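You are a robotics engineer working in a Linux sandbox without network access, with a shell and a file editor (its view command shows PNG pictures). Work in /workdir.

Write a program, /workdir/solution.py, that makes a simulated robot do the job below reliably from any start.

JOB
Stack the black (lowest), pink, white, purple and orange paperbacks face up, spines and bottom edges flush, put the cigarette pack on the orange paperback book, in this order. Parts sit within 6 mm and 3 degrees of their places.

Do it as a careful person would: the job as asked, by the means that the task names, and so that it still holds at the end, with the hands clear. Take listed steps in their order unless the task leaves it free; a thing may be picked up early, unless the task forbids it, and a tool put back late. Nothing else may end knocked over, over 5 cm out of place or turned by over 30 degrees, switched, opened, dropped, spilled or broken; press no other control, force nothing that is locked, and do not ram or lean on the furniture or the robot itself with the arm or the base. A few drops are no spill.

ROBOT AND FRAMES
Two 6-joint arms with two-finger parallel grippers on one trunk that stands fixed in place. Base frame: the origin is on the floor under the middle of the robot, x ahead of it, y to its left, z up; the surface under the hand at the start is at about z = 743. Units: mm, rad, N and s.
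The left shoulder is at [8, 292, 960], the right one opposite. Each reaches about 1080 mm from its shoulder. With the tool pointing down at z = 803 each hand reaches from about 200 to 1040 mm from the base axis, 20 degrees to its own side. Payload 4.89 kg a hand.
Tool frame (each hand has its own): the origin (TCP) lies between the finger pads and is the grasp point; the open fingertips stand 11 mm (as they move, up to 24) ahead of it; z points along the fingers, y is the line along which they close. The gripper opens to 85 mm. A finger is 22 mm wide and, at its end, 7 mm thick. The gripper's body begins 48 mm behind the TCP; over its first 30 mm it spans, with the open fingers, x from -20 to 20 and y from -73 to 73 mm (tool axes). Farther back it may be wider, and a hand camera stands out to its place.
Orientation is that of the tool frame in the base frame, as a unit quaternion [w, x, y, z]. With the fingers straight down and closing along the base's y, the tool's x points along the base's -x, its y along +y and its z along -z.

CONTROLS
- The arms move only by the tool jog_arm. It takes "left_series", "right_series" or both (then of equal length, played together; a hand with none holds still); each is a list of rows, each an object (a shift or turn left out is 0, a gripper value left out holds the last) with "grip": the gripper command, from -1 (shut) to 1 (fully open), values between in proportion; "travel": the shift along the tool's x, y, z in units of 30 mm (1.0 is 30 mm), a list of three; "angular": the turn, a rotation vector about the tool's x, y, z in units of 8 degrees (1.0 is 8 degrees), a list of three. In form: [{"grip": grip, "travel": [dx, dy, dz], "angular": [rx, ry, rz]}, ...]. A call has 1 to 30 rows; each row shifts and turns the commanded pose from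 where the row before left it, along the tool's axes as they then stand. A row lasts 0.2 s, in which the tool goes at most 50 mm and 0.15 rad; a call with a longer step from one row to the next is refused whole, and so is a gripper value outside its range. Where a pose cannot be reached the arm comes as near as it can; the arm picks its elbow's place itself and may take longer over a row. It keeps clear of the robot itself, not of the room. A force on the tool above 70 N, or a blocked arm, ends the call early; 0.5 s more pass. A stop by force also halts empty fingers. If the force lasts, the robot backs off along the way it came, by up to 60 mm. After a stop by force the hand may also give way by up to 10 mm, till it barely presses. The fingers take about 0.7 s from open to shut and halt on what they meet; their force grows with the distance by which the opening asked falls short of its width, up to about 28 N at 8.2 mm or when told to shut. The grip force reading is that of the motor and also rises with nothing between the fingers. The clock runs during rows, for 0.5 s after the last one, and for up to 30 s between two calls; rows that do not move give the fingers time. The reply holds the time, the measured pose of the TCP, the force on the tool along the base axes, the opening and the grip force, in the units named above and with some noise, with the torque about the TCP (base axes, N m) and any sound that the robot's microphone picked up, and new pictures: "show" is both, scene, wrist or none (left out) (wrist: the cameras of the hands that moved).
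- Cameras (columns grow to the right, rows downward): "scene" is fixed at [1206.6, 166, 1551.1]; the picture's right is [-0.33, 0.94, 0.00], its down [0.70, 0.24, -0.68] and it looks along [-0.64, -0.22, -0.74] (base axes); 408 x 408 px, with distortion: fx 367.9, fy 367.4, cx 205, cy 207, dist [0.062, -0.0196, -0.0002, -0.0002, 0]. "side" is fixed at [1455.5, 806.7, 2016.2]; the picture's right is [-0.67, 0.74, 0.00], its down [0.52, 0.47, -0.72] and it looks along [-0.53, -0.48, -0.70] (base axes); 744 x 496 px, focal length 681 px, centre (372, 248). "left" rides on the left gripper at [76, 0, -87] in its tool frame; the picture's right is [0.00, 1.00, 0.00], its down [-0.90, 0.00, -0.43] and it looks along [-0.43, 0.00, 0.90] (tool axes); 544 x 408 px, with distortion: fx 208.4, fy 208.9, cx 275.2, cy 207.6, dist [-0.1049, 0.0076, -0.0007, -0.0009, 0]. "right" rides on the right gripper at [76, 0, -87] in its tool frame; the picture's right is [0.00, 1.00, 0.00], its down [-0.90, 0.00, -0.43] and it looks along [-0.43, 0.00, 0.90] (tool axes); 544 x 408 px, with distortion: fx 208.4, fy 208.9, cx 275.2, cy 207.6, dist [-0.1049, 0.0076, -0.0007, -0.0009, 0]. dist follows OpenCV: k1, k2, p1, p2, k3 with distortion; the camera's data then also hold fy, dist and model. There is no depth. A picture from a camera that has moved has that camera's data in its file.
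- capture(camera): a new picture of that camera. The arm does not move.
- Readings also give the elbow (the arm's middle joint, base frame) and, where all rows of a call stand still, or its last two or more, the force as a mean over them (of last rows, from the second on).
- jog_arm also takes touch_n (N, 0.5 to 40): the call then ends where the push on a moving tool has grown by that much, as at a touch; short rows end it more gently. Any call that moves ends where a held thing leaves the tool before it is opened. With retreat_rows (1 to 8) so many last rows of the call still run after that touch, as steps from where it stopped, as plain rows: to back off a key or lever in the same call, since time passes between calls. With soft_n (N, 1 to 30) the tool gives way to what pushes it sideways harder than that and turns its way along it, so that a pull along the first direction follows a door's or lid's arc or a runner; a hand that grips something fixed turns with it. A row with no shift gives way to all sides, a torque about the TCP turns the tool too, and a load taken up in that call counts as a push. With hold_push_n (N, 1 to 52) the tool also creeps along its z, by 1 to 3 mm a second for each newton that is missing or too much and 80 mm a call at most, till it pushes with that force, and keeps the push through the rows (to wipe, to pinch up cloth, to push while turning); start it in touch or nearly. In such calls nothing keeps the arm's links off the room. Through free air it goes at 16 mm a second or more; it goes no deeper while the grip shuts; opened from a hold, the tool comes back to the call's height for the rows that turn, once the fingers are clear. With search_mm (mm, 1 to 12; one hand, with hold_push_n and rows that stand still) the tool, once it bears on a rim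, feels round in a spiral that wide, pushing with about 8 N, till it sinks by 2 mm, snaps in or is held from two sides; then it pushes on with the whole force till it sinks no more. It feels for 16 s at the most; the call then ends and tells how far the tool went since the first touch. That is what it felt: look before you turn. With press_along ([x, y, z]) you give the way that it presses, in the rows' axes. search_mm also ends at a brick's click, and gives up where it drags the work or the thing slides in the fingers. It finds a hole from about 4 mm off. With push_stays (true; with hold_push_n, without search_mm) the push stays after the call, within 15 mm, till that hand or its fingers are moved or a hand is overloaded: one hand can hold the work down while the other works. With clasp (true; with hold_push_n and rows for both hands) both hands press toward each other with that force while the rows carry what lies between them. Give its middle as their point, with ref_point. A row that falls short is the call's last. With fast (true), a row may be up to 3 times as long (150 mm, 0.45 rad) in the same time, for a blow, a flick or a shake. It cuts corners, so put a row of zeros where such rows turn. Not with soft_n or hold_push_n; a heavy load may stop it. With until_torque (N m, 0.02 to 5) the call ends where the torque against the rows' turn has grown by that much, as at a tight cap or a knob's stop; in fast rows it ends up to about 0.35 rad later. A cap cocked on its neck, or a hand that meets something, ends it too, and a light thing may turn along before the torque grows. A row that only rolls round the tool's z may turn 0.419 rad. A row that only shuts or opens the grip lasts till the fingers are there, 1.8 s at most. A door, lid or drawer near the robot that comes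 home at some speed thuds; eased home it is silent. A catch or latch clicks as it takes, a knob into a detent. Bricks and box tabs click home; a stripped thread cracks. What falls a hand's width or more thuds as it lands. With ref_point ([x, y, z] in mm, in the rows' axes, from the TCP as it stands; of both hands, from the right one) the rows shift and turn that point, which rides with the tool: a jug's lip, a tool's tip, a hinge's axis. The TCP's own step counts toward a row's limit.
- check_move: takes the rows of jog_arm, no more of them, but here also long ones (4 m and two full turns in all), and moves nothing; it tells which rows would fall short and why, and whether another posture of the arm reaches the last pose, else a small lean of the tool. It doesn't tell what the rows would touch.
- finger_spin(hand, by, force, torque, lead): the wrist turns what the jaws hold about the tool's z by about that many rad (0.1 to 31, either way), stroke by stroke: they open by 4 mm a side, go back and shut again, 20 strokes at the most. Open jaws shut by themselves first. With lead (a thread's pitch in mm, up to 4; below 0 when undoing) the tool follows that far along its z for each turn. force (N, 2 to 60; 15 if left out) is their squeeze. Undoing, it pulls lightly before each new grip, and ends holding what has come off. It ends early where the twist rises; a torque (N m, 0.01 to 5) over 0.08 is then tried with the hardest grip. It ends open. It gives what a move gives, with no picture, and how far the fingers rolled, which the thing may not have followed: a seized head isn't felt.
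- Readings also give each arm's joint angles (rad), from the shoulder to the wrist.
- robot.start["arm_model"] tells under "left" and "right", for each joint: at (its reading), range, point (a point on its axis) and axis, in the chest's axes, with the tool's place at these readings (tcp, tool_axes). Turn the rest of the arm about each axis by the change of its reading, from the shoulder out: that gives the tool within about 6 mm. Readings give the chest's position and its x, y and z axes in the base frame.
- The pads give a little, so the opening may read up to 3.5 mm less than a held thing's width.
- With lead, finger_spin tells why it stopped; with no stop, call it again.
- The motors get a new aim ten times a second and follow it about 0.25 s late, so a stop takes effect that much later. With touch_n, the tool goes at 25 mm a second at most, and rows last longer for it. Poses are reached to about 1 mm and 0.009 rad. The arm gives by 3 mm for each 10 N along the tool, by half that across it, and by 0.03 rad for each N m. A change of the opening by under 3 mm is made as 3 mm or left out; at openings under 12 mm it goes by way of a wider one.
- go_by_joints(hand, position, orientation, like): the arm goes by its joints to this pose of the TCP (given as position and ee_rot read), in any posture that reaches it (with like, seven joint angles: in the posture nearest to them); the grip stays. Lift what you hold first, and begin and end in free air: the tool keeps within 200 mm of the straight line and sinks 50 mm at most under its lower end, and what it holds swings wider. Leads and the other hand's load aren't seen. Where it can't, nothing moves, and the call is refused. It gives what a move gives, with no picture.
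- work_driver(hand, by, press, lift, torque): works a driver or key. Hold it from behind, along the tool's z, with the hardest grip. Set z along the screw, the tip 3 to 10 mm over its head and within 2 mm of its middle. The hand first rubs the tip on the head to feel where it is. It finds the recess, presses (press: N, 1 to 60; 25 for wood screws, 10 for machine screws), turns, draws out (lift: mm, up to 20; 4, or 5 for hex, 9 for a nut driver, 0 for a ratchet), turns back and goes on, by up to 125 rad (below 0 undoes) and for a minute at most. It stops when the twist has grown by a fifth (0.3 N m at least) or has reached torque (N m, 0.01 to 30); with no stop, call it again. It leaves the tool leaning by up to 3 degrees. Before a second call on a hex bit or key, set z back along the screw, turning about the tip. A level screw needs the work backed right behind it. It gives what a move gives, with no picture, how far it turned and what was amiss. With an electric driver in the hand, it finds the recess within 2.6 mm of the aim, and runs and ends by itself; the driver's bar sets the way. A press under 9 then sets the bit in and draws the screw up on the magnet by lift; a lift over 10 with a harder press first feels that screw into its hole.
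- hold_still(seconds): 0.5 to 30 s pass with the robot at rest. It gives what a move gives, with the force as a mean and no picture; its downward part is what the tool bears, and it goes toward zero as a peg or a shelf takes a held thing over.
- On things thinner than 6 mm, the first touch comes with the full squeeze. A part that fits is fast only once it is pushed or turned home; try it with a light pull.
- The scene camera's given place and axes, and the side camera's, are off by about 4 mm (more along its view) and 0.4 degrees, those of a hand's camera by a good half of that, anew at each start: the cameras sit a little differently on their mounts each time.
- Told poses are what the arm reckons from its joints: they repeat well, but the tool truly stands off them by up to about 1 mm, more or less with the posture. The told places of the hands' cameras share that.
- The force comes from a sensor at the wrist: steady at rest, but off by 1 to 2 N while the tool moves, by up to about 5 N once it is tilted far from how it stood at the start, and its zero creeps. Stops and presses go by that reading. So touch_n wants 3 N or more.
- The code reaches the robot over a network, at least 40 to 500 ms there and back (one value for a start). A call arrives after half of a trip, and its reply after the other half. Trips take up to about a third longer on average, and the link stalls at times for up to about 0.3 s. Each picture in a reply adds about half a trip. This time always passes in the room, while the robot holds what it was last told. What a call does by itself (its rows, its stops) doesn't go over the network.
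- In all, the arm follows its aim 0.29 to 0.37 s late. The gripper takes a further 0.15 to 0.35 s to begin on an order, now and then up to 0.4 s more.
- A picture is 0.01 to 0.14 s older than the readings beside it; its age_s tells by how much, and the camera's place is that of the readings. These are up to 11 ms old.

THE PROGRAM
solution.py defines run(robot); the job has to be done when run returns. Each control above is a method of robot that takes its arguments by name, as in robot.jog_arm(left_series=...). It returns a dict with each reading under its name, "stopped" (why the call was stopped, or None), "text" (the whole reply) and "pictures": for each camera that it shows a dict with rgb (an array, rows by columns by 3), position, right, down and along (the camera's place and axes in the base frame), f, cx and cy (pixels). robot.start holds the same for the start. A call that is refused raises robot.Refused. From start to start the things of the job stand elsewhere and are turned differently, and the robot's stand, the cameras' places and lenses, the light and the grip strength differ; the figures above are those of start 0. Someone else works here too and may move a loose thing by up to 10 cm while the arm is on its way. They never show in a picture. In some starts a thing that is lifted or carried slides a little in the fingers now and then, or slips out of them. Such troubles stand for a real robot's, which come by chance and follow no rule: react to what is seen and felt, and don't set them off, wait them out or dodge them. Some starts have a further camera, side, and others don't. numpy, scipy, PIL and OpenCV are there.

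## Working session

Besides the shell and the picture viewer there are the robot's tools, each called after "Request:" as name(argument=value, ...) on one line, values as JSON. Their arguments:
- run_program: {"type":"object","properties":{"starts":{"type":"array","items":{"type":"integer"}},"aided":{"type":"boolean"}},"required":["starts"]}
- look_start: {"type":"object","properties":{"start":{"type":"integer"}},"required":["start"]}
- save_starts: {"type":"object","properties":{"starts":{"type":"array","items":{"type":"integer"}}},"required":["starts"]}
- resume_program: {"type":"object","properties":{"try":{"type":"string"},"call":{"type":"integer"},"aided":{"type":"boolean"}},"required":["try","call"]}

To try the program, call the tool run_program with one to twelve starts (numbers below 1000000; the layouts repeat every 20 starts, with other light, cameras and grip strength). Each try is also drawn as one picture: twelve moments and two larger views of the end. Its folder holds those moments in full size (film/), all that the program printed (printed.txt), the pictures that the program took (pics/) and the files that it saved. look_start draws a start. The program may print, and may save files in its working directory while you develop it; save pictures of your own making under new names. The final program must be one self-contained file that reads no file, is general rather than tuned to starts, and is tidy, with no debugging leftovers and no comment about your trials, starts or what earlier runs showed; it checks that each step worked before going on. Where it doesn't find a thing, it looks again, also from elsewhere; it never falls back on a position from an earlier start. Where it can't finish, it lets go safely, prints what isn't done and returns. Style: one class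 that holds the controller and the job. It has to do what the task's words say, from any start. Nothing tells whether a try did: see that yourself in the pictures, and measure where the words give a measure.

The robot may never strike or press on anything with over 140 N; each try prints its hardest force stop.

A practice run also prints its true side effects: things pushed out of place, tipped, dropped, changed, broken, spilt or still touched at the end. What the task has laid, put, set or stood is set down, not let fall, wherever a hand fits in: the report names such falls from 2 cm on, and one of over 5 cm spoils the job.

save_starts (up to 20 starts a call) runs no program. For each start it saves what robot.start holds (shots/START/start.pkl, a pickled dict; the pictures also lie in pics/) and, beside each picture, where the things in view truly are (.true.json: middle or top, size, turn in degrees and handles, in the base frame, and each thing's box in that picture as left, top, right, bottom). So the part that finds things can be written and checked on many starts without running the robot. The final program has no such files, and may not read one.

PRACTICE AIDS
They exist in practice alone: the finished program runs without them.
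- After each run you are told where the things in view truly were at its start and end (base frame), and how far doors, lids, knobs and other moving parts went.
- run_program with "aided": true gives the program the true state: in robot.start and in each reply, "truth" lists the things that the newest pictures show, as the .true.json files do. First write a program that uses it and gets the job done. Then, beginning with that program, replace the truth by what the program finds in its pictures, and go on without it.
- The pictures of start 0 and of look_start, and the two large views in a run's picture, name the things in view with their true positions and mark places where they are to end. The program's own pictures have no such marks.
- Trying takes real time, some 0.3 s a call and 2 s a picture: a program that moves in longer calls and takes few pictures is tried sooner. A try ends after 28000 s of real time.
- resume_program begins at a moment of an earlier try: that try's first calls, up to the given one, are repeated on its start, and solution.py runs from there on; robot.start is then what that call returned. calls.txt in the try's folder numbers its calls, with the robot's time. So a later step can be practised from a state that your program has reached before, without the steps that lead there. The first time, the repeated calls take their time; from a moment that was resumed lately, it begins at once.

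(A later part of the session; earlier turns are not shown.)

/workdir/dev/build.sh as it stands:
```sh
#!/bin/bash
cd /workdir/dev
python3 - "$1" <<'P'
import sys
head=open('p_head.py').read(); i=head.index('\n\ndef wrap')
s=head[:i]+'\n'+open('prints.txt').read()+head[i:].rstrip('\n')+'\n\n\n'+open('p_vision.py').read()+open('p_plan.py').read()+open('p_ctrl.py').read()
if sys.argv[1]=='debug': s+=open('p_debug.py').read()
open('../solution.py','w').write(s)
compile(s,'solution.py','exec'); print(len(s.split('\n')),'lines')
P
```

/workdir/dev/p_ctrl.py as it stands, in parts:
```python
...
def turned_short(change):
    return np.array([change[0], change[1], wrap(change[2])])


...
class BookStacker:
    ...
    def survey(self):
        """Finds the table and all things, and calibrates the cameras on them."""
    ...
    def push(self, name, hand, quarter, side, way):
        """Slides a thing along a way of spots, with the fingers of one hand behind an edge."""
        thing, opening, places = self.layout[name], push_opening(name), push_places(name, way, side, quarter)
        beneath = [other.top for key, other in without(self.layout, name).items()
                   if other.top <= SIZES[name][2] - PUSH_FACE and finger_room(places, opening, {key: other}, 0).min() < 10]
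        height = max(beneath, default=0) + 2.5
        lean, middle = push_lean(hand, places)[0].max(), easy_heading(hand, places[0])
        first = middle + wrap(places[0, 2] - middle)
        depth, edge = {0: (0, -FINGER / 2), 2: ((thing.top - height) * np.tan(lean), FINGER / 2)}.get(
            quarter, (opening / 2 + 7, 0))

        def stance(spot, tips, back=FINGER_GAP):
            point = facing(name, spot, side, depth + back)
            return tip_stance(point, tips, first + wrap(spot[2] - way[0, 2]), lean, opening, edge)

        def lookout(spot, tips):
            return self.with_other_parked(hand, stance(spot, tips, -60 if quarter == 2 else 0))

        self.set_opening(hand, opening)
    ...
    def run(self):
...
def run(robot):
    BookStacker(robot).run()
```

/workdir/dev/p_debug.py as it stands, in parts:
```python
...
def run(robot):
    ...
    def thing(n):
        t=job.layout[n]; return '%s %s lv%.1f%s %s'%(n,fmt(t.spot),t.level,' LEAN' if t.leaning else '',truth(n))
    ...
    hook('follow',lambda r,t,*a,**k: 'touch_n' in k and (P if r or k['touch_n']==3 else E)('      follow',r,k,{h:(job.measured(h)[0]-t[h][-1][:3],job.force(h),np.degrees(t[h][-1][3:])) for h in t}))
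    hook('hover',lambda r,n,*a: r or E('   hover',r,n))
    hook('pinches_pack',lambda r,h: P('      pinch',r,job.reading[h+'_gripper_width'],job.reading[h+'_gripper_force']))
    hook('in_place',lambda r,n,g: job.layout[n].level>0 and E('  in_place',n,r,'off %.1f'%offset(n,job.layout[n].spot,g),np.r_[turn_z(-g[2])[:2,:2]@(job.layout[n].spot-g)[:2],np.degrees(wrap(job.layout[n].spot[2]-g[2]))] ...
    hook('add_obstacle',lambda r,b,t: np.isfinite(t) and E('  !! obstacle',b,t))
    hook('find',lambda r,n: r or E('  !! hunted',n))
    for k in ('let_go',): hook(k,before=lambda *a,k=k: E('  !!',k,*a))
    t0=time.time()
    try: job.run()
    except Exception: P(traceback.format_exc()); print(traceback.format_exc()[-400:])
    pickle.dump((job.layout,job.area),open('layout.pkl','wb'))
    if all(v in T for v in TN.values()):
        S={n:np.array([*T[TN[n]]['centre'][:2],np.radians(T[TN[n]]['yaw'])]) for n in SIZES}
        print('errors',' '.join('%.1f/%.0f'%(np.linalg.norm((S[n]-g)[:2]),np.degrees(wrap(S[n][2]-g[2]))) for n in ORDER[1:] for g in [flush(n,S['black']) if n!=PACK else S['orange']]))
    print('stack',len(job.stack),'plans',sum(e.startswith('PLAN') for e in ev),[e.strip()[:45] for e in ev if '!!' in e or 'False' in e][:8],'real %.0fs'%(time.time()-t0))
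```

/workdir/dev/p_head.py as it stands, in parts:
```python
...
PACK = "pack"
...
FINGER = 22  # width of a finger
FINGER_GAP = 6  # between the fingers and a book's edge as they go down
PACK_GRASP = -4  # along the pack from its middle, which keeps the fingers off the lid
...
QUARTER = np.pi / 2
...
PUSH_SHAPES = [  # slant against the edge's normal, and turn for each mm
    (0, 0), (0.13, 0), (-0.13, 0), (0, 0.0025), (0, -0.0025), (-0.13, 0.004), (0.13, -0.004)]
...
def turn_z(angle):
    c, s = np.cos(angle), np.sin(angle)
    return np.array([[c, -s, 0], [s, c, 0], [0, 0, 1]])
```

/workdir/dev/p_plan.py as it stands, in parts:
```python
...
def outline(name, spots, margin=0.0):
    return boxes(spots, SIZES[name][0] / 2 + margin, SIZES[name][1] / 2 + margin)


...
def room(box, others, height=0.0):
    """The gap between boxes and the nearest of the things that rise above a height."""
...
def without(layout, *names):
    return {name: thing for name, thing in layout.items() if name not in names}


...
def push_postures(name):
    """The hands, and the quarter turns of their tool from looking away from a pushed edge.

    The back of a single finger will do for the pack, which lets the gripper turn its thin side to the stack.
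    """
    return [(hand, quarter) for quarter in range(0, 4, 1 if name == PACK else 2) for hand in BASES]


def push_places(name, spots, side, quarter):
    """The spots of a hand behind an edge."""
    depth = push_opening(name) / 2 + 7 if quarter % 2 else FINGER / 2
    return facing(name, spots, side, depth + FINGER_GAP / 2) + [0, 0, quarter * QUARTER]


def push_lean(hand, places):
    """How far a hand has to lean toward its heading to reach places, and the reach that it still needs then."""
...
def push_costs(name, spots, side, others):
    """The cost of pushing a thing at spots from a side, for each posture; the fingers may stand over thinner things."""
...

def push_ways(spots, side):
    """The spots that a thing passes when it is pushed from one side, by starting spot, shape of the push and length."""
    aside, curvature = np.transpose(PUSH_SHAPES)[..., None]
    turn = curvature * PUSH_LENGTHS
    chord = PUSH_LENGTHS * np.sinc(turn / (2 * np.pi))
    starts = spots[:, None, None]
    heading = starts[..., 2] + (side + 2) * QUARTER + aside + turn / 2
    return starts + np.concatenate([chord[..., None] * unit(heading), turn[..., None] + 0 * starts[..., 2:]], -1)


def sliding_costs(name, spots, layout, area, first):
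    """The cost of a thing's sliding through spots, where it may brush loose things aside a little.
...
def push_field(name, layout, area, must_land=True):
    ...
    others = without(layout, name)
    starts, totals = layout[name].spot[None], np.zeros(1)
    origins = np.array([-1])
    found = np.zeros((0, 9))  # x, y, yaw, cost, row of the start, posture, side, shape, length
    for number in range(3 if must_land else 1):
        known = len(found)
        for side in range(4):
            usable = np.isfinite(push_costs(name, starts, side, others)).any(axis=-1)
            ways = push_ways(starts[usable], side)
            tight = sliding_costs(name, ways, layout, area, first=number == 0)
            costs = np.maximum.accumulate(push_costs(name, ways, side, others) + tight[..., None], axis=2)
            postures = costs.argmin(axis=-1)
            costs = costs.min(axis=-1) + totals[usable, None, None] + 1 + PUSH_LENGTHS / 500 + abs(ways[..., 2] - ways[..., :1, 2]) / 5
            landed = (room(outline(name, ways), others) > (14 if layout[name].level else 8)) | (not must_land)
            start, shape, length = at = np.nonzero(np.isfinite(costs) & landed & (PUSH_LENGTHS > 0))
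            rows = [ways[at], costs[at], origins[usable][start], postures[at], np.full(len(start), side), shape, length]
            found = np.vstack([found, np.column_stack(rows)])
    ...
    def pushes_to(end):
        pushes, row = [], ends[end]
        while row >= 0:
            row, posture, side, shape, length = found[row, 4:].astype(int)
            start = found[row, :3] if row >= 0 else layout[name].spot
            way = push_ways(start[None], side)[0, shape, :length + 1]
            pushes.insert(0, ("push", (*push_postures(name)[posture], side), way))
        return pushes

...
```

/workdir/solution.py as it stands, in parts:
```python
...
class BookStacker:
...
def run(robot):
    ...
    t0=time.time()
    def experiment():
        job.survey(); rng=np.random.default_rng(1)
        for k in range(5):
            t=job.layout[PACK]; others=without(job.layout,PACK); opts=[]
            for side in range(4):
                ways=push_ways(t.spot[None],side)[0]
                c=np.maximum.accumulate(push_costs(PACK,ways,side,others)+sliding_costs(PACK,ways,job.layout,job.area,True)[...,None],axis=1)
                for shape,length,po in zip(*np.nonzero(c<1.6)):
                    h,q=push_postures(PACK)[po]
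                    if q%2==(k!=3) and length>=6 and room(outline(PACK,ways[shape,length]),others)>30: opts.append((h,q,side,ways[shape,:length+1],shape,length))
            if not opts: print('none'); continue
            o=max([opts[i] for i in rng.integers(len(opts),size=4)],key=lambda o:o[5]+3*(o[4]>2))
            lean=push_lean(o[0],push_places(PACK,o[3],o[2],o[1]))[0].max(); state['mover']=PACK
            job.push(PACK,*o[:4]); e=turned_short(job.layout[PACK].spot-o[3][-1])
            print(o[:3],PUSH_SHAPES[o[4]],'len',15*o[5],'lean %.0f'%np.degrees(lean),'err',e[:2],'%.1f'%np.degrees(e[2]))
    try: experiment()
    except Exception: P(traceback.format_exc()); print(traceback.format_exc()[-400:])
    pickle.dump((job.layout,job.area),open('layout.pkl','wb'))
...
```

Request:
run_program(starts=[226,233,235], aided=true)

```text
start 226: the program ran to its end; ended at 117 s after 39 calls; force stops 0; side effects: none; picture: runs/018_start226/film.png
truly, at the start (base frame, mm): black paperback book middle [753.0, -227.0, 755.0], turned 92.0 degrees; pale pink paperback book middle [701.0, -129.0, 745.0], turned 142.0 degrees; white paperback book middle [604.0, 11.0, 746.0], turned 153.0 degrees; purple paperback book middle [702.0, 221.0, 748.0], turned 91.0 degrees; orange paperback book middle [810.0, 433.0, 747.0], turned -6.0 degrees; cigarette pack middle [971.0, 129.0, 753.0], turned 32.0 degrees; cover of the black paperback book middle [754.0, -227.0, 771.0], turned to -0.0 degrees (shut 0.0, open 180.0); front half of the black paperback book middle [754.0, -227.0, 765.0], turned to -0.0 degrees (shut 0.0, open 180.0); cover of the pale pink paperback book middle [701.0, -129.0, 751.0], turned to -0.0 degrees (shut 0.0, open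 180.0); front half of the pale pink paperback book middle [701.0, -129.0, 749.0], turned to -0.0 degrees (shut 0.0, open 180.0); cover of the purple paperback book middle [702.0, 221.0, 762.0], turned to -0.0 degrees (shut 0.0, open 180.0); front half of the purple paperback book middle [702.0, 221.0, 757.0], turned to -0.0 degrees (shut 0.0, open 180.0); cover of the white paperback book middle [604.0, 11.0, 754.0], turned to -0.0 degrees (shut 0.0, open 180.0); front half of the white paperback book middle [604.0, 11.0, 751.0], turned to -0.0 degrees (shut 0.0, open 180.0)
truly, at the end (base frame, mm): black paperback book middle [753.0, -227.0, 755.0], turned 92.0 degrees; pale pink paperback book middle [701.0, -129.0, 745.0], turned 142.0 degrees; white paperback book middle [604.0, 11.0, 746.0], turned 153.0 degrees; purple paperback book middle [702.0, 221.0, 748.0], turned 91.0 degrees; orange paperback book middle [810.0, 433.0, 747.0], turned -6.0 degrees; cigarette pack middle [1047.0, 159.0, 753.0], turned 53.0 degrees; cigarette pack lid middle [1013.0, 184.0, 756.0], turned to -0.0 degrees (shut 0.0, open 150.0); cover of the purple paperback book middle [702.0, 221.0, 762.0], turned to -0.0 degrees (shut 0.0, open 180.0); front half of the purple paperback book middle [702.0, 221.0, 757.0], turned to -0.0 degrees (shut 0.0, open 180.0); cover of the black paperback book middle [754.0, -227.0, 771.0], turned to -0.0 degrees (shut 0.0, open 180.0); front half of the black paperback book middle [754.0, -227.0, 765.0], turned to -0.0 degrees (shut 0.0, open 180.0); cover of the pale pink paperback book middle [701.0, -129.0, 751.0], turned to -0.0 degrees (shut 0.0, open 180.0); front half of the pale pink paperback book middle [701.0, -129.0, 749.0], turned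 to -0.0 degrees (shut 0.0, open 180.0); cover of the orange paperback book middle [810.0, 433.0, 758.0], turned to -0.0 degrees (shut 0.0, open 180.0); front half of the orange paperback book middle [810.0, 433.0, 754.0], turned to -0.0 degrees (shut 0.0, open 180.0); cover of the white paperback book middle [604.0, 11.0, 754.0], turned to -0.0 degrees (shut 0.0, open 180.0)
truly, parts that move: cover of the black paperback book turns from 0 (shut) to 180 (open) degrees: -0 at the start, -0 to -0 on the way, -0 at the end; front half of the black paperback book turns from 0 (shut) to 180 (open) degrees: -0 at the start, -0 to -0 on the way, -0 at the end; cover of the pale pink paperback book turns from 0 (shut) to 180 (open) degrees: -0 at the start, -0 to -0 on the way, -0 at the end; front half of the pale pink paperback book turns from 0 (shut) to 180 (open) degrees: -0 at the start, -0 to -0 on the way, -0 at the end; cover of the purple paperback book turns from 0 (shut) to 180 (open) degrees: -0 at the start, -0 to -0 on the way, -0 at the end; front half of the purple paperback book turns from 0 (shut) to 180 (open) degrees: -0 at the start, -0 to -0 on the way, -0 at the end; cover of the white paperback book turns from 0 (shut) to 180 (open) degrees: -0 at the start, -0 to -0 on the way, -0 at the end; front half of the white paperback book turns from 0 (shut) to 180 (open) degrees: -0 at the start, -0 to -0 on the way, -0 at the end
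('left', 1, 0) (0.13, -0.004) len 180 lean 30 err [-4.4 10.3] -0.3
('left', 3, 2) (-0.13, 0.004) len 270 lean 30 err [-4.4 11.8] 0.2
none
none
none
errors 113.9/50 283.5/61 463.2/-1 674.2/-98 362.3/59
stack 0 plans 0 [] real 167s

start 233: the program ran to its end; ended at 69 s after 26 calls; force stops 0; side effects: none; picture: runs/018_start233/film.png
truly, at the start (base frame, mm): black paperback book middle [824.0, -322.0, 755.0], turned 102.0 degrees; pale pink paperback book middle [756.0, -234.0, 745.0], turned 152.0 degrees; white paperback book middle [563.0, -90.0, 746.0], turned 149.0 degrees; purple paperback book middle [774.0, 79.0, 748.0], turned 177.0 degrees; orange paperback book middle [754.0, 348.0, 747.0], turned -102.0 degrees; cigarette pack middle [956.0, 61.0, 753.0], turned 115.0 degrees; cover of the purple paperback book middle [774.0, 79.0, 762.0], turned to -0.0 degrees (shut 0.0, open 180.0); front half of the purple paperback book middle [774.0, 79.0, 757.0], turned to -0.0 degrees (shut 0.0, open 180.0); cover of the white paperback book middle [563.0, -90.0, 754.0], turned to -0.0 degrees (shut 0.0, open 180.0); front half of the white paperback book middle [563.0, -90.0, 751.0], turned to -0.0 degrees (shut 0.0, open 180.0); cover of the orange paperback book middle [754.0, 348.0, 758.0], turned to -0.0 degrees (shut 0.0, open 180.0); front half of the orange paperback book middle [754.0, 348.0, 754.0], turned to -0.0 degrees (shut 0.0, open 180.0); cover of the pale pink paperback book middle [756.0, -234.0, 751.0], turned to -0.0 degrees (shut 0.0, open 180.0); front half of the pale pink paperback book middle [756.0, -234.0, 749.0], turned to -0.0 degrees (shut 0.0, open 180.0); cigarette pack lid middle [918.0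, 43.0, 756.0], turned to -0.0 degrees (shut 0.0, open 150.0); cover of the black paperback book middle [825.0, -322.0, 771.0], turned to -0.0 degrees (shut 0.0, open 180.0)
truly, at the end (base frame, mm): black paperback book middle [824.0, -322.0, 755.0], turned 102.0 degrees; pale pink paperback book middle [756.0, -234.0, 745.0], turned 152.0 degrees; white paperback book middle [563.0, -90.0, 746.0], turned 149.0 degrees; purple paperback book middle [774.0, 79.0, 748.0], turned 177.0 degrees; orange paperback book middle [754.0, 348.0, 747.0], turned -102.0 degrees; cigarette pack middle [1027.0, -37.0, 753.0], turned 144.0 degrees; cigarette pack lid middle [1002.0, -70.0, 756.0], turned to -0.0 degrees (shut 0.0, open 150.0); cover of the purple paperback book middle [774.0, 79.0, 762.0], turned to -0.0 degrees (shut 0.0, open 180.0); front half of the purple paperback book middle [774.0, 79.0, 757.0], turned to -0.0 degrees (shut 0.0, open 180.0); cover of the pale pink paperback book middle [756.0, -234.0, 751.0], turned to -0.0 degrees (shut 0.0, open 180.0); front half of the pale pink paperback book middle [756.0, -234.0, 749.0], turned to -0.0 degrees (shut 0.0, open 180.0); cover of the black paperback book middle [825.0, -322.0, 771.0], turned to -0.0 degrees (shut 0.0, open 180.0); front half of the black paperback book middle [825.0, -322.0, 765.0], turned to -0.0 degrees (shut 0.0, open 180.0); cover of the orange paperback book middle [754.0, 348.0, 758.0], turned to -0.0 degrees (shut 0.0, open 180.0); front half of the orange paperback book middle [754.0, 348.0, 754.0], turned to -0.0 degrees (shut 0.0, open 180.0); wooden book rack middle [655.0, 660.0, 808.0], turned 180.0 degrees
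truly, parts that move: cover of the purple paperback book turns from 0 (shut) to 180 (open) degrees: -0 at the start, -0 to -0 on the way, -0 at the end; front half of the purple paperback book turns from 0 (shut) to 180 (open) degrees: -0 at the start, -0 to -0 on the way, -0 at the end; cover of the white paperback book turns from 0 (shut) to 180 (open) degrees: -0 at the start, -0 to -0 on the way, -0 at the end; front half of the white paperback book turns from 0 (shut) to 180 (open) degrees: -0 at the start, -0 to -0 on the way, -0 at the end; cover of the orange paperback book turns from 0 (shut) to 180 (open) degrees: -0 at the start, -0 to -0 on the way, -0 at the end; front half of the orange paperback book turns from 0 (shut) to 180 (open) degrees: -0 at the start, -0 to -0 on the way, -0 at the end; cover of the pale pink paperback book turns from 0 (shut) to 180 (open) degrees: -0 at the start, -0 to -0 on the way, -0 at the end; front half of the pale pink paperback book turns from 0 (shut) to 180 (open) degrees: -0 at the start, -0 to -0 on the way, -0 at the end
('right', 1, 0) (-0.13, 0.004) len 120 lean 30 err [9.3 1.3] -0.0
none
none
none
none
errors 114.2/50 352.6/47 412.8/75 685.8/156 472.0/-114
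stack 0 plans 0 [] real 128s

start 235: the program ran to its end; ended at 71 s after 26 calls; force stops 0; side effects: none; picture: runs/018_start235/film.png
truly, at the start (base frame, mm): black paperback book middle [776.0, -267.0, 755.0], turned 102.0 degrees; pale pink paperback book middle [707.0, -180.0, 745.0], turned 152.0 degrees; white paperback book middle [521.0, -47.0, 746.0], turned 155.0 degrees; purple paperback book middle [749.0, 174.0, 748.0], turned -88.0 degrees; orange paperback book middle [675.0, 365.0, 747.0], turned 172.0 degrees; cigarette pack middle [917.0, 32.0, 753.0], turned 40.0 degrees; cover of the purple paperback book middle [749.0, 174.0, 762.0], turned to -0.0 degrees (shut 0.0, open 180.0); cover of the black paperback book middle [777.0, -268.0, 771.0], turned to -0.0 degrees (shut 0.0, open 180.0); front half of the purple paperback book middle [749.0, 174.0, 757.0], turned to -0.0 degrees (shut 0.0, open 180.0); front half of the black paperback book middle [776.0, -268.0, 765.0], turned to -0.0 degrees (shut 0.0, open 180.0); cover of the pale pink paperback book middle [707.0, -180.0, 751.0], turned to -0.0 degrees (shut 0.0, open 180.0); front half of the pale pink paperback book middle [707.0, -180.0, 749.0], turned to -0.0 degrees (shut 0.0, open 180.0); cover of the orange paperback book middle [675.0, 365.0, 758.0], turned to -0.0 degrees (shut 0.0, open 180.0); cover of the white paperback book middle [521.0, -47.0, 754.0], turned to -0.0 degrees (shut 0.0, open 180.0); front half of the orange paperback book middle [675.0, 365.0, 754.0], turned to -0.0 degrees (shut 0.0, open 180.0); front half of the white paperback book middle [521.0, -47.0, 751.0], turned to -0.0 degrees (shut 0.0, open 180.0)
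truly, at the end (base frame, mm): black paperback book middle [776.0, -267.0, 755.0], turned 102.0 degrees; pale pink paperback book middle [707.0, -180.0, 745.0], turned 152.0 degrees; white paperback book middle [521.0, -47.0, 746.0], turned 155.0 degrees; purple paperback book middle [749.0, 174.0, 748.0], turned -88.0 degrees; orange paperback book middle [675.0, 365.0, 747.0], turned 172.0 degrees; cigarette pack middle [1031.0, -117.0, 753.0], turned 46.0 degrees; cigarette pack lid middle [1001.0, -88.0, 756.0], turned to -0.0 degrees (shut 0.0, open 150.0); cover of the orange paperback book middle [675.0, 365.0, 758.0], turned to -0.0 degrees (shut 0.0, open 180.0); front half of the orange paperback book middle [675.0, 365.0, 754.0], turned to -0.0 degrees (shut 0.0, open 180.0); cover of the black paperback book middle [777.0, -268.0, 771.0], turned to -0.0 degrees (shut 0.0, open 180.0); front half of the black paperback book middle [776.0, -268.0, 765.0], turned to -0.0 degrees (shut 0.0, open 180.0); cover of the pale pink paperback book middle [707.0, -180.0, 751.0], turned to -0.0 degrees (shut 0.0, open 180.0); front half of the pale pink paperback book middle [707.0, -180.0, 749.0], turned to -0.0 degrees (shut 0.0, open 180.0); cover of the purple paperback book middle [749.0, 174.0, 762.0], turned to -0.0 degrees (shut 0.0, open 180.0); front half of the purple paperback book middle [749.0, 174.0, 757.0], turned to -0.0 degrees (shut 0.0, open 180.0); wooden book rack middle [605.0, 710.0, 808.0], turned 180.0 degrees
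truly, parts that move: cover of the purple paperback book turns from 0 (shut) to 180 (open) degrees: -0 at the start, -0 to -0 on the way, -0 at the end; cover of the black paperback book turns from 0 (shut) to 180 (open) degrees: -0 at the start, -0 to -0 on the way, -0 at the end; front half of the purple paperback book turns from 0 (shut) to 180 (open) degrees: -0 at the start, -0 to -0 on the way, -0 at the end; front half of the black paperback book turns from 0 (shut) to 180 (open) degrees: -0 at the start, -0 to -0 on the way, -0 at the end; cover of the pale pink paperback book turns from 0 (shut) to 180 (open) degrees: -0 at the start, -0 to -0 on the way, -0 at the end; front half of the pale pink paperback book turns from 0 (shut) to 180 (open) degrees: -0 at the start, -0 to -0 on the way, -0 at the end; cover of the orange paperback book turns from 0 (shut) to 180 (open) degrees: -0 at the start, -0 to -0 on the way, -0 at the end; cover of the white paperback book turns from 0 (shut) to 180 (open) degrees: -0 at the start, -0 to -0 on the way, -0 at the end
('right', 1, 1) (0, -0.0025) len 180 lean 30 err [30.1 10.8] 31.4
none
none
none
none
errors 114.1/50 340.3/53 449.0/170 653.7/70 599.2/-126
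stack 0 plans 0 [] real 143s
```

```bash
cd /workdir/dev && sed -i 's|depth = push_opening(name) / 2 + 7 if|depth = push_opening(name) / 2 + FINGER_BACK if|' p_plan.py && sed -i 's|quarter, (opening / 2 + 7, 0))|quarter, (opening / 2 + FINGER_BACK, 0))|' p_ctrl.py && sed -i 's|^FINGER_GAP = |FINGER_BACK = 12  # thickness of a finger a little above its tip\nFINGER_GAP = |' p_head.py && cat > exp_side.py <<'P'
s=open('../solution.py').read()
s=s.replace("    try: job.run()\n",'''    def experiment():
        job.survey(); rng=np.random.default_rng(1)
        for k in range(9):
            t=job.layout[PACK]; others=without(job.layout,PACK); opts=[]
            for side in range(4):
                ways=push_ways(t.spot[None],side)[0]
                c=np.maximum.accumulate(push_costs(PACK,ways,side,others)+sliding_costs(PACK,ways,job.layout,job.area,True)[...,None],axis=1)
                for shape,length,po in zip(*np.nonzero(c<1.6)):
                    h,q=push_postures(PACK)[po]
                    if q%2==(k%3!=2) and 6<=length<=10 and room(outline(PACK,ways[shape,length]),others)>40 and ways[shape,length,0]<900: opts.append((h,q,side,ways[shape,:length+1],shape,length))
            if not opts: print('none'); continue
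            o=opts[rng.integers(len(opts))]
            lean=push_lean(o[0],push_places(PACK,o[3],o[2],o[1]))[0].max(); state['mover']=PACK
            job.push(PACK,*o[:4]); e=turned_short(job.layout[PACK].spot-o[3][-1])
            print(o[:3],PUSH_SHAPES[o[4]],'len',15*o[5],'lean %.0f'%np.degrees(lean),'err',-turn_z(-o[3][-1,2]-o[2]*QUARTER)[:2,:2]@e[:2],'%.1f'%np.degrees(e[2]))
    try: experiment()
''')
open('../solution.py','w').write(s)
P
bash build.sh debug && python3 exp_side.py
```

```text
1526 lines
```

Request:
run_program(starts=[230,236], aided=true)

```text
start 230: the program ran to its end; ended at 304 s after 131 calls; force stops 0; side effects: none; picture: runs/019_start230/film.png
truly, at the start (base frame, mm): black paperback book middle [606.0, -344.0, 755.0], turned 88.0 degrees; pale pink paperback book middle [560.0, -243.0, 745.0], turned 138.0 degrees; white paperback book middle [415.0, -110.0, 746.0], turned 154.0 degrees; purple paperback book middle [621.0, 77.0, 748.0], turned -7.0 degrees; orange paperback book middle [515.0, 361.0, 747.0], turned -91.0 degrees; cigarette pack middle [793.0, -18.0, 753.0], turned -104.0 degrees; cover of the black paperback book middle [607.0, -344.0, 771.0], turned to -0.0 degrees (shut 0.0, open 180.0); front half of the black paperback book middle [607.0, -344.0, 765.0], turned to -0.0 degrees (shut 0.0, open 180.0); cover of the purple paperback book middle [621.0, 77.0, 762.0], turned to -0.0 degrees (shut 0.0, open 180.0); front half of the purple paperback book middle [621.0, 77.0, 757.0], turned to -0.0 degrees (shut 0.0, open 180.0); cover of the pale pink paperback book middle [560.0, -243.0, 751.0], turned to -0.0 degrees (shut 0.0, open 180.0); front half of the pale pink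 paperback book middle [560.0, -243.0, 749.0], turned to -0.0 degrees (shut 0.0, open 180.0); cover of the orange paperback book middle [515.0, 361.0, 758.0], turned to -0.0 degrees (shut 0.0, open 180.0); front half of the orange paperback book middle [515.0, 361.0, 754.0], turned to -0.0 degrees (shut 0.0, open 180.0); cover of the white paperback book middle [415.0, -110.0, 754.0], turned to -0.0 degrees (shut 0.0, open 180.0); front half of the white paperback book middle [415.0, -110.0, 751.0], turned to -0.0 degrees (shut 0.0, open 180.0)
truly, at the end (base frame, mm): black paperback book middle [606.0, -344.0, 755.0], turned 88.0 degrees; pale pink paperback book middle [560.0, -243.0, 745.0], turned 138.0 degrees; white paperback book middle [415.0, -110.0, 746.0], turned 154.0 degrees; purple paperback book middle [621.0, 77.0, 748.0], turned -7.0 degrees; orange paperback book middle [515.0, 361.0, 747.0], turned -91.0 degrees; cigarette pack middle [782.0, -190.0, 753.0], turned -139.0 degrees; cigarette pack lid middle [809.0, -222.0, 756.0], turned to -0.0 degrees (shut 0.0, open 150.0); cover of the orange paperback book middle [515.0, 361.0, 758.0], turned to -0.0 degrees (shut 0.0, open 180.0); front half of the orange paperback book middle [515.0, 361.0, 754.0], turned to -0.0 degrees (shut 0.0, open 180.0); cover of the black paperback book middle [607.0, -344.0, 771.0], turned to -0.0 degrees (shut 0.0, open 180.0); front half of the black paperback book middle [607.0, -344.0, 765.0], turned to -0.0 degrees (shut 0.0, open 180.0); cover of the pale pink paperback book middle [560.0, -243.0, 751.0], turned to -0.0 degrees (shut 0.0, open 180.0); front half of the pale pink paperback book middle [560.0, -243.0, 749.0], turned to -0.0 degrees (shut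 0.0, open 180.0); wooden book rack middle [505.0, 660.0, 808.0], turned 180.0 degrees; cover of the purple paperback book middle [621.0, 77.0, 762.0], turned to -0.0 degrees (shut 0.0, open 180.0); front half of the purple paperback book middle [621.0, 77.0, 757.0], turned to -0.0 degrees (shut 0.0, open 180.0)
truly, parts that move: cover of the black paperback book turns from 0 (shut) to 180 (open) degrees: -0 at the start, -0 to -0 on the way, -0 at the end; front half of the black paperback book turns from 0 (shut) to 180 (open) degrees: -0 at the start, -0 to -0 on the way, -0 at the end; cover of the purple paperback book turns from 0 (shut) to 180 (open) degrees: -0 at the start, -0 to -0 on the way, -0 at the end; front half of the purple paperback book turns from 0 (shut) to 180 (open) degrees: -0 at the start, -0 to -0 on the way, -0 at the end; cover of the pale pink paperback book turns from 0 (shut) to 180 (open) degrees: -0 at the start, -0 to -0 on the way, -0 at the end; front half of the pale pink paperback book turns from 0 (shut) to 180 (open) degrees: -0 at the start, -0 to -0 on the way, -0 at the end; cover of the orange paperback book turns from 0 (shut) to 180 (open) degrees: -0 at the start, -0 to -0 on the way, -0 at the end; front half of the orange paperback book turns from 0 (shut) to 180 (open) degrees: -0 at the start, -0 to -0 on the way, -0 at the end
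('right', 3, 2) (-0.13, 0) len 90 lean 0 err [ 2.6 11.3] 9.4
('right', 1, 2) (0.13, 0) len 105 lean 0 err [ 2.6 -8. ] -1.2
('right', 0, 0) (0.13, -0.004) len 120 lean 0 err [  0.2 -12.9] 0.3
('right', 1, 3) (-0.13, 0.004) len 90 lean 0 err [2.5 7.2] -0.2
('right', 3, 0) (0.13, 0) len 120 lean 9 err [ -3.7 -21.4] -23.6
('right', 2, 2) (0.13, 0) len 90 lean 30 err [ 2.2 -5. ] -0.0
('right', 1, 2) (0, -0.0025) len 135 lean 22 err [-0.6 15.5] 24.3
('right', 3, 3) (0.13, -0.004) len 90 lean 0 err [ 3.  -6.1] 2.4
('right', 2, 1) (0.13, 0) len 105 lean 0 err [  1.  -11.2] 0.5
errors 114.0/50 306.0/66 431.9/-95 729.9/-179 612.3/-48
stack 0 plans 0 [] real 362s

start 236: the program ran to its end; ended at 274 s after 131 calls; force stops 0; side effects: none; picture: runs/019_start236/film.png
truly, at the start (base frame, mm): black paperback book middle [590.0, -368.0, 755.0], turned 90.0 degrees; pale pink paperback book middle [540.0, -269.0, 745.0], turned 140.0 degrees; white paperback book middle [388.0, -137.0, 746.0], turned 139.0 degrees; purple paperback book middle [491.0, 113.0, 748.0], turned 73.0 degrees; orange paperback book middle [492.0, 308.0, 747.0], turned -85.0 degrees; cigarette pack middle [795.0, -116.0, 753.0], turned 66.0 degrees; cover of the black paperback book middle [590.0, -368.0, 771.0], turned to -0.0 degrees (shut 0.0, open 180.0); front half of the black paperback book middle [590.0, -368.0, 765.0], turned to -0.0 degrees (shut 0.0, open 180.0); cover of the purple paperback book middle [491.0, 113.0, 762.0], turned to -0.0 degrees (shut 0.0, open 180.0); front half of the purple paperback book middle [491.0, 113.0, 757.0], turned to -0.0 degrees (shut 0.0, open 180.0); cover of the pale pink paperback book middle [540.0, -269.0, 751.0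], turned to -0.0 degrees (shut 0.0, open 180.0); front half of the pale pink paperback book middle [540.0, -269.0, 749.0], turned to -0.0 degrees (shut 0.0, open 180.0); cover of the orange paperback book middle [492.0, 308.0, 758.0], turned to -0.0 degrees (shut 0.0, open 180.0); front half of the orange paperback book middle [492.0, 308.0, 754.0], turned to -0.0 degrees (shut 0.0, open 180.0); cigarette pack lid middle [756.0, -99.0, 756.0], turned to -0.0 degrees (shut 0.0, open 150.0); cover of the yellow paperback book middle [702.0, 462.0, 775.0], turned to -0.0 degrees (shut 0.0, open 180.0)
truly, at the end (base frame, mm): black paperback book middle [590.0, -368.0, 755.0], turned 90.0 degrees; pale pink paperback book middle [540.0, -269.0, 745.0], turned 140.0 degrees; white paperback book middle [388.0, -137.0, 746.0], turned 139.0 degrees; purple paperback book middle [491.0, 113.0, 748.0], turned 73.0 degrees; orange paperback book middle [492.0, 308.0, 747.0], turned -85.0 degrees; cigarette pack middle [784.0, 10.0, 753.0], turned 54.0 degrees; cigarette pack lid middle [750.0, 35.0, 756.0], turned to -0.0 degrees (shut 0.0, open 150.0); cover of the black paperback book middle [590.0, -368.0, 771.0], turned to -0.0 degrees (shut 0.0, open 180.0); front half of the black paperback book middle [590.0, -368.0, 765.0], turned to -0.0 degrees (shut 0.0, open 180.0); cover of the pale pink paperback book middle [540.0, -269.0, 751.0], turned to -0.0 degrees (shut 0.0, open 180.0); front half of the pale pink paperback book middle [540.0, -269.0, 749.0], turned to -0.0 degrees (shut 0.0, open 180.0); cover of the purple paperback book middle [491.0, 113.0, 762.0], turned to -0.0 degrees (shut 0.0, open 180.0); front half of the purple paperback book middle [491.0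, 113.0, 757.0], turned to -0.0 degrees (shut 0.0, open 180.0); cover of the white paperback book middle [388.0, -137.0, 754.0], turned to -0.0 degrees (shut 0.0, open 180.0); front half of the white paperback book middle [388.0, -137.0, 751.0], turned to -0.0 degrees (shut 0.0, open 180.0); cover of the orange paperback book middle [492.0, 308.0, 758.0], turned to -0.0 degrees (shut 0.0, open 180.0)
truly, parts that move: cover of the black paperback book turns from 0 (shut) to 180 (open) degrees: -0 at the start, -0 to -0 on the way, -0 at the end; front half of the black paperback book turns from 0 (shut) to 180 (open) degrees: -0 at the start, -0 to -0 on the way, -0 at the end; cover of the purple paperback book turns from 0 (shut) to 180 (open) degrees: -0 at the start, -0 to -0 on the way, -0 at the end; front half of the purple paperback book turns from 0 (shut) to 180 (open) degrees: -0 at the start, -0 to -0 on the way, -0 at the end; cover of the pale pink paperback book turns from 0 (shut) to 180 (open) degrees: -0 at the start, -0 to -0 on the way, -0 at the end; front half of the pale pink paperback book turns from 0 (shut) to 180 (open) degrees: -0 at the start, -0 to -0 on the way, -0 at the end; cover of the orange paperback book turns from 0 (shut) to 180 (open) degrees: -0 at the start, -0 to -0 on the way, -0 at the end; front half of the orange paperback book turns from 0 (shut) to 180 (open) degrees: -0 at the start, -0 to -0 on the way, -0 at the end
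('left', 3, 2) (0, 0.0025) len 135 lean 13 err [ 2.9 -1.6] -0.6
('right', 3, 2) (0.13, 0) len 120 lean 14 err [  0.9 -10. ] -3.9
('left', 2, 3) (0.13, 0) len 105 lean 1 err [ 0.1 -7.9] -0.8
('left', 3, 1) (0.13, -0.004) len 120 lean 0 err [  4.1 -12.5] -0.4
('left', 1, 0) (0, 0) len 150 lean 0 err [ 0.6 -1.3] -1.9
('left', 2, 0) (0, 0.0025) len 90 lean 0 err [0. 1.] -1.1
('right', 1, 2) (0.13, -0.004) len 120 lean 0 err [ 0.5 -9.9] -1.7
('right', 3, 3) (-0.13, 0.004) len 90 lean 0 err [3.1 9.2] 0.4
('left', 0, 1) (0, 0) len 90 lean 0 err [2.  0.4] 0.1
errors 114.0/50 310.8/49 505.9/-17 701.7/-175 417.2/139
stack 0 plans 0 [] real 290s
```

```bash
cd /workdir/dev && python3 - <<'P'
s=open('p_plan.py').read()
s=s.replace('''def push_ways(spots, side):
    """The spots that a thing passes when it is pushed from one side, by starting spot, shape of the push and length."""
    aside, curvature = np.transpose(PUSH_SHAPES)[..., None]
''','''def push_ways(name, spots, side):
    """The spots that a thing passes when it is pushed from a side, by starting spot, shape and length of the push."""
    aside, curvature = np.transpose(PUSH_SHAPES)[..., None]
    aside = aside * (name != PACK)  # which is too slick to follow a slant
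''').replace("push_ways(starts[usable], side)","push_ways(name, starts[usable], side)").replace("push_ways(start[None], side)","push_ways(name, start[None], side)")
open('p_plan.py','w').write(s)
c=open('p_ctrl.py').read()
c=c.replace('''        depth, edge = {0: (0, -FINGER / 2), 2: ((thing.top - height) * np.tan(lean), FINGER / 2)}.get(
            quarter, (opening / 2 + FINGER_BACK, 0))
''','''        overhang = (thing.top - height) * np.tan(lean)
        if quarter % 2:
            depth, edge = opening / 2 + FINGER_BACK, overhang * np.cos(lean)
        else:
            depth, edge = (overhang, FINGER / 2) if quarter else (0, -FINGER / 2)
''')
open('p_ctrl.py','w').write(c)
P
sed -i 's/push_ways(t.spot/push_ways(PACK,t.spot/; s/ways\[shape,length,0\]<900/ways[shape,length,0]<950/; s/o=opts\[rng.integers(len(opts))\]/o=max([opts[i] for i in rng.integers(len(opts),size=2)],key=lambda o:o[3][-1,0]+40*(o[4]>2))/' exp_side.py; bash build.sh debug && python3 exp_side.py; for s in 0 1 2 3 4; do grep -E "FAIL|^[0-9]+ [0-9.]+$" /tmp/s$s.txt | cut -c1-330; done; pgrep -a -f tp.py
```

```text
1530 lines
10 10.0
10 10.2
6 2 FAIL 14 97s/26s bl:ro1[161 -28 -38] or:li0[ 47 -79 -21] pu:lo3[ 41 -45   0] wh:li3[ -88 -106    0] pi:C3(-37>60) bl:ri3[-89  78 -28] bl:C1(26>-45) bl:C2(44>-29) site[ 741 -181  240] pi:S3(60>60) wh:S3(-33>60) pu:S2(-37>-29) or:li3[-146  -62   38] or:S3(-38>60) FAIL pack
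8 10.4
9 10.6
13 2 FAIL 15 52s/10s pu:li2[-138   88    0] bl:ro2[ 45 277 -41] pi:ro0[ 126 -104  -38] pi:ri3[-79 -34 -21] bl:ri0[ -38 -100   15] bl:ri3[-59  20   0] site[ 780 -115   76] pi:ri2[-5 44  0] <pink moved [-45.   8.]> pi:ri3[-108   25    0] pi:S0(-4>-13) wh:S0(55>-13) pu:S0(49>-13) or:li0[-40 -82   0] or:S0(-17>-13) FAIL pack
15 2 FAIL 9 32s/7s pu:lo2[  10 -117  -28] pu:lo0[ 89 149 -41] <purple moved [-53. -19.]> pu:lo0[79 45 13] bl:ri2[-26 315   0] bl:li2[-27 101  24] site[743 126 127] pi:S3(-27>-53) wh:S3(-22>-53) FAIL purple
9 10.6
10 12.4
18 3 FAIL 11 19s/6s or:li1[-49 -59  11] pu:lo1[ 56 -22 -14] pu:C1(50>59) bl:ro2[ 36 278 -41] site[727   9  62] pi:ri2[-40  18 -10] pi:S0(52>-27) wh:S0(60>-27) pu:S0(-30>-27) or:S1(-36>62) <pack moved [-57. -17.]> FAIL pack
```

Request:
run_program(starts=[230], aided=true)

```text
start 230: the program ran to its end; ended at 311 s after 140 calls; force stops 0; side effects: none; picture: runs/020_start230/film.png
truly, at the start (base frame, mm): black paperback book middle [606.0, -344.0, 755.0], turned 88.0 degrees; pale pink paperback book middle [560.0, -243.0, 745.0], turned 138.0 degrees; white paperback book middle [415.0, -110.0, 746.0], turned 154.0 degrees; purple paperback book middle [621.0, 77.0, 748.0], turned -7.0 degrees; orange paperback book middle [515.0, 361.0, 747.0], turned -91.0 degrees; cigarette pack middle [793.0, -18.0, 753.0], turned -104.0 degrees; cover of the black paperback book middle [607.0, -344.0, 771.0], turned to -0.0 degrees (shut 0.0, open 180.0); front half of the black paperback book middle [607.0, -344.0, 765.0], turned to -0.0 degrees (shut 0.0, open 180.0); cover of the purple paperback book middle [621.0, 77.0, 762.0], turned to -0.0 degrees (shut 0.0, open 180.0);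 front half of the purple paperback book middle [621.0, 77.0, 757.0], turned to -0.0 degrees (shut 0.0, open 180.0); cover of the pale pink paperback book middle [560.0, -243.0, 751.0], turned to -0.0 degrees (shut 0.0, open 180.0); front half of the pale pink paperback book middle [560.0, -243.0, 749.0], turned to -0.0 degrees (shut 0.0, open 180.0); cover of the orange paperback book middle [515.0, 361.0, 758.0], turned to -0.0 degrees (shut 0.0, open 180.0); front half of the orange paperback book middle [515.0, 361.0, 754.0], turned to -0.0 degrees (shut 0.0, open 180.0); cover of the white paperback book middle [415.0, -110.0, 754.0], turned to -0.0 degrees (shut 0.0, open 180.0); front half of the white paperback book middle [415.0, -110.0, 751.0], turned to -0.0 degrees (shut 0.0, open 180.0)
truly, at the end (base frame, mm): black paperback book middle [606.0, -344.0, 755.0], turned 88.0 degrees; pale pink paperback book middle [560.0, -243.0, 745.0], turned 138.0 degrees; white paperback book middle [415.0, -110.0, 746.0], turned 154.0 degrees; purple paperback book middle [621.0, 77.0, 748.0], turned -7.0 degrees; orange paperback book middle [515.0, 361.0, 747.0], turned -91.0 degrees; cigarette pack middle [811.0, -20.0, 753.0], turned -33.0 degrees; cigarette pack lid middle [834.0, 14.0, 756.0], turned to -0.0 degrees (shut 0.0, open 150.0); cover of the orange paperback book middle [515.0, 361.0, 758.0], turned to -0.0 degrees (shut 0.0, open 180.0); front half of the orange paperback book middle [515.0, 361.0, 754.0], turned to -0.0 degrees (shut 0.0, open 180.0); cover of the purple paperback book middle [621.0, 77.0, 762.0], turned to -0.0 degrees (shut 0.0, open 180.0); front half of the purple paperback book middle [621.0, 77.0, 757.0], turned to -0.0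 degrees (shut 0.0, open 180.0); cover of the pale pink paperback book middle [560.0, -243.0, 751.0], turned to -0.0 degrees (shut 0.0, open 180.0); front half of the pale pink paperback book middle [560.0, -243.0, 749.0], turned to -0.0 degrees (shut 0.0, open 180.0); cover of the black paperback book middle [607.0, -344.0, 771.0], turned to -0.0 degrees (shut 0.0, open 180.0); front half of the black paperback book middle [607.0, -344.0, 765.0], turned to -0.0 degrees (shut 0.0, open 180.0); wooden book rack middle [505.0, 660.0, 808.0], turned 180.0 degrees
truly, parts that move: cover of the black paperback book turns from 0 (shut) to 180 (open) degrees: -0 at the start, -0 to -0 on the way, -0 at the end; front half of the black paperback book turns from 0 (shut) to 180 (open) degrees: -0 at the start, -0 to -0 on the way, -0 at the end; cover of the purple paperback book turns from 0 (shut) to 180 (open) degrees: -0 at the start, -0 to -0 on the way, -0 at the end; front half of the purple paperback book turns from 0 (shut) to 180 (open) degrees: -0 at the start, -0 to -0 on the way, -0 at the end; cover of the pale pink paperback book turns from 0 (shut) to 180 (open) degrees: -0 at the start, -0 to -0 on the way, -0 at the end; front half of the pale pink paperback book turns from 0 (shut) to 180 (open) degrees: -0 at the start, -0 to -0 on the way, -0 at the end; cover of the orange paperback book turns from 0 (shut) to 180 (open) degrees: -0 at the start, -0 to -0 on the way, -0 at the end; front half of the orange paperback book turns from 0 (shut) to 180 (open) degrees: -0 at the start, -0 to -0 on the way, -0 at the end
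('right', 1, 2) (0, -0.0025) len 90 lean 1 err [2.6 2.8] 2.7
('left', 3, 3) (-0.13, 0.004) len 150 lean 30 err [2.6 4.1] 0.4
('right', 2, 1) (0.13, 0) len 90 lean 26 err [2.2 1.2] -0.3
('right', 1, 3) (-0.13, 0.004) len 105 lean 0 err [ 2.3 -1.1] -4.7
('right', 3, 0) (-0.13, 0) len 90 lean 17 err [2.1 0.7] 1.0
('right', 2, 1) (0, -0.0025) len 135 lean 27 err [ 2.4 -3.9] -0.0
('right', 3, 3) (-0.13, 0.004) len 90 lean 0 err [1.6 3.1] 0.5
('left', 1, 1) (-0.13, 0.004) len 135 lean 18 err [ 4.  -5.1] -7.6
('right', 0, 3) (0.13, 0) len 135 lean 0 err [ 0.1 -1.3] -0.7
errors 114.0/50 306.0/66 431.9/-95 729.9/-179 482.5/58
stack 0 plans 0 ['!! hunted pack'] real 344s
```

```bash
cd /workdir/dev; for s in 0 1 2 3 4; do echo "== $s"; ls -la /tmp/s$s.txt; grep -E "FAIL" /tmp/s$s.txt; tail -n 2 /tmp/s$s.txt; done; ps aux | grep tp.py | head; wc -l p_*.py; cat build.sh
```

```text
== 0
-rw-r--r-- 1 agent agent 4107 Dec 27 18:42 /tmp/s0.txt
18 0 OK 8 24s/11s bl:ro1[148  67  24] bl:C0(37>-30) site[779 -19  60] pi:C3(-26>-60) pi:S0(29>-30) wh:S0(67>-30) pu:S0(-9>-30) or:S1(-67>59) pa:S0[791 -42]
19 0 OK 8 24s/9s bl:ro1[196  95  52] bl:ri2[-38  27  -6] site[ 740 -118  142] pi:S3(-32>-38) wh:S3(-16>-38) pu:S0(12>51) or:li0[-19 -89  13] or:S0(-4>51) pa:S1[ 766 -110]
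== 1
-rw-r--r-- 1 agent agent 4239 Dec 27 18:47 /tmp/s1.txt
0 1 FAIL 11 33s/8s bl:ro1[160  66  41] bl:ri3[-58 -85  15] bl:ri1[ 15 244  58] site[ 762 -203  212] pi:S3(-31>32) wh:ri2[-46   7   6] wh:S3(-7>32) pu:C2(-7>-45) pu:S3(44>32) or:S3(34>32) <pack moved [-10. -42.]> FAIL pack
18 1 OK 10 28s/12s bl:ro1[214 168  65] bl:ri2[-69  14  17] site[834 -78 184] pi:S3(-26>3) wh:S3(-33>3) pu:C0(1>29) pu:S3(-60>3) or:li0[  14 -148   34] or:S3(-58>3) pa:C0[700  60] pa:S1[847 -55]
19 1 OK 9 38s/11s bl:ro1[194  90  52] <black moved [-45. -29.]> bl:ro1[ 72 110  31] site[827 -58 170] pi:S3(-32>-10) wh:S3(-25>-10) pu:S3(14>-10) or:li2[ -47 -126  -31] or:S3(46>-10) pa:S0[845 -38]
== 2
-rw-r--r-- 1 agent agent 0 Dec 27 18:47 /tmp/s2.txt
== 3
-rw-r--r-- 1 agent agent 4663 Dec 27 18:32 /tmp/s3.txt
18 3 FAIL 11 19s/6s or:li1[-49 -59  11] pu:lo1[ 56 -22 -14] pu:C1(50>59) bl:ro2[ 36 278 -41] site[727   9  62] pi:ri2[-40  18 -10] pi:S0(52>-27) wh:S0(60>-27) pu:S0(-30>-27) or:S1(-36>62) <pack moved [-57. -17.]> FAIL pack
18 3 FAIL 11 19s/6s or:li1[-49 -59  11] pu:lo1[ 56 -22 -14] pu:C1(50>59) bl:ro2[ 36 278 -41] site[727   9  62] pi:ri2[-40  18 -10] pi:S0(52>-27) wh:S0(60>-27) pu:S0(-30>-27) or:S1(-36>62) <pack moved [-57. -17.]> FAIL pack
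19 3 OK 9 14s/6s bl:ro1[177  68  45] bl:ri2[-30  34   0] site[ 716 -119  141] pi:S3(-32>-38) wh:S0(65>51) pu:S0(-37>51) or:li3[-33 -54   0] <orange moved [-27. -95.]> or:S3(-41>-38) pa:S1[ 742 -111]
== 4
agent     5553  0.0  0.0   4320  2672 ?        S    18:53   0:00 grep tp.py
   626 p_ctrl.py
   568 p_ctrl_v1.py
   597 p_ctrl_v2.py
   624 p_ctrl_v3.py
    98 p_debug.py
    74 p_head.py
   442 p_plan.py
   289 p_plan_v2.py
   383 p_plan_v3.py
   233 p_vision.py
  3934 total
#!/bin/bash
cd /workdir/dev
python3 - "$1" <<'P'
import sys
head=open('p_head.py').read(); i=head.index('\n\ndef wrap')
s=head[:i]+'\n'+open('prints.txt').read()+head[i:].rstrip('\n')+'\n\n\n'+open('p_vision.py').read()+open('p_plan.py').read()+open('p_ctrl.py').read()
if sys.argv[1]=='debug': s+=open('p_debug.py').read()
open('../solution.py','w').write(s)
compile(s,'solution.py','exec'); print(len(s.split('\n')),'lines')
Pls: cannot access '/tmp/s4.txt': No such file or directory
grep: /tmp/s4.txt: No such file or directory
tail: cannot open '/tmp/s4.txt' for reading: No such file or directory
```

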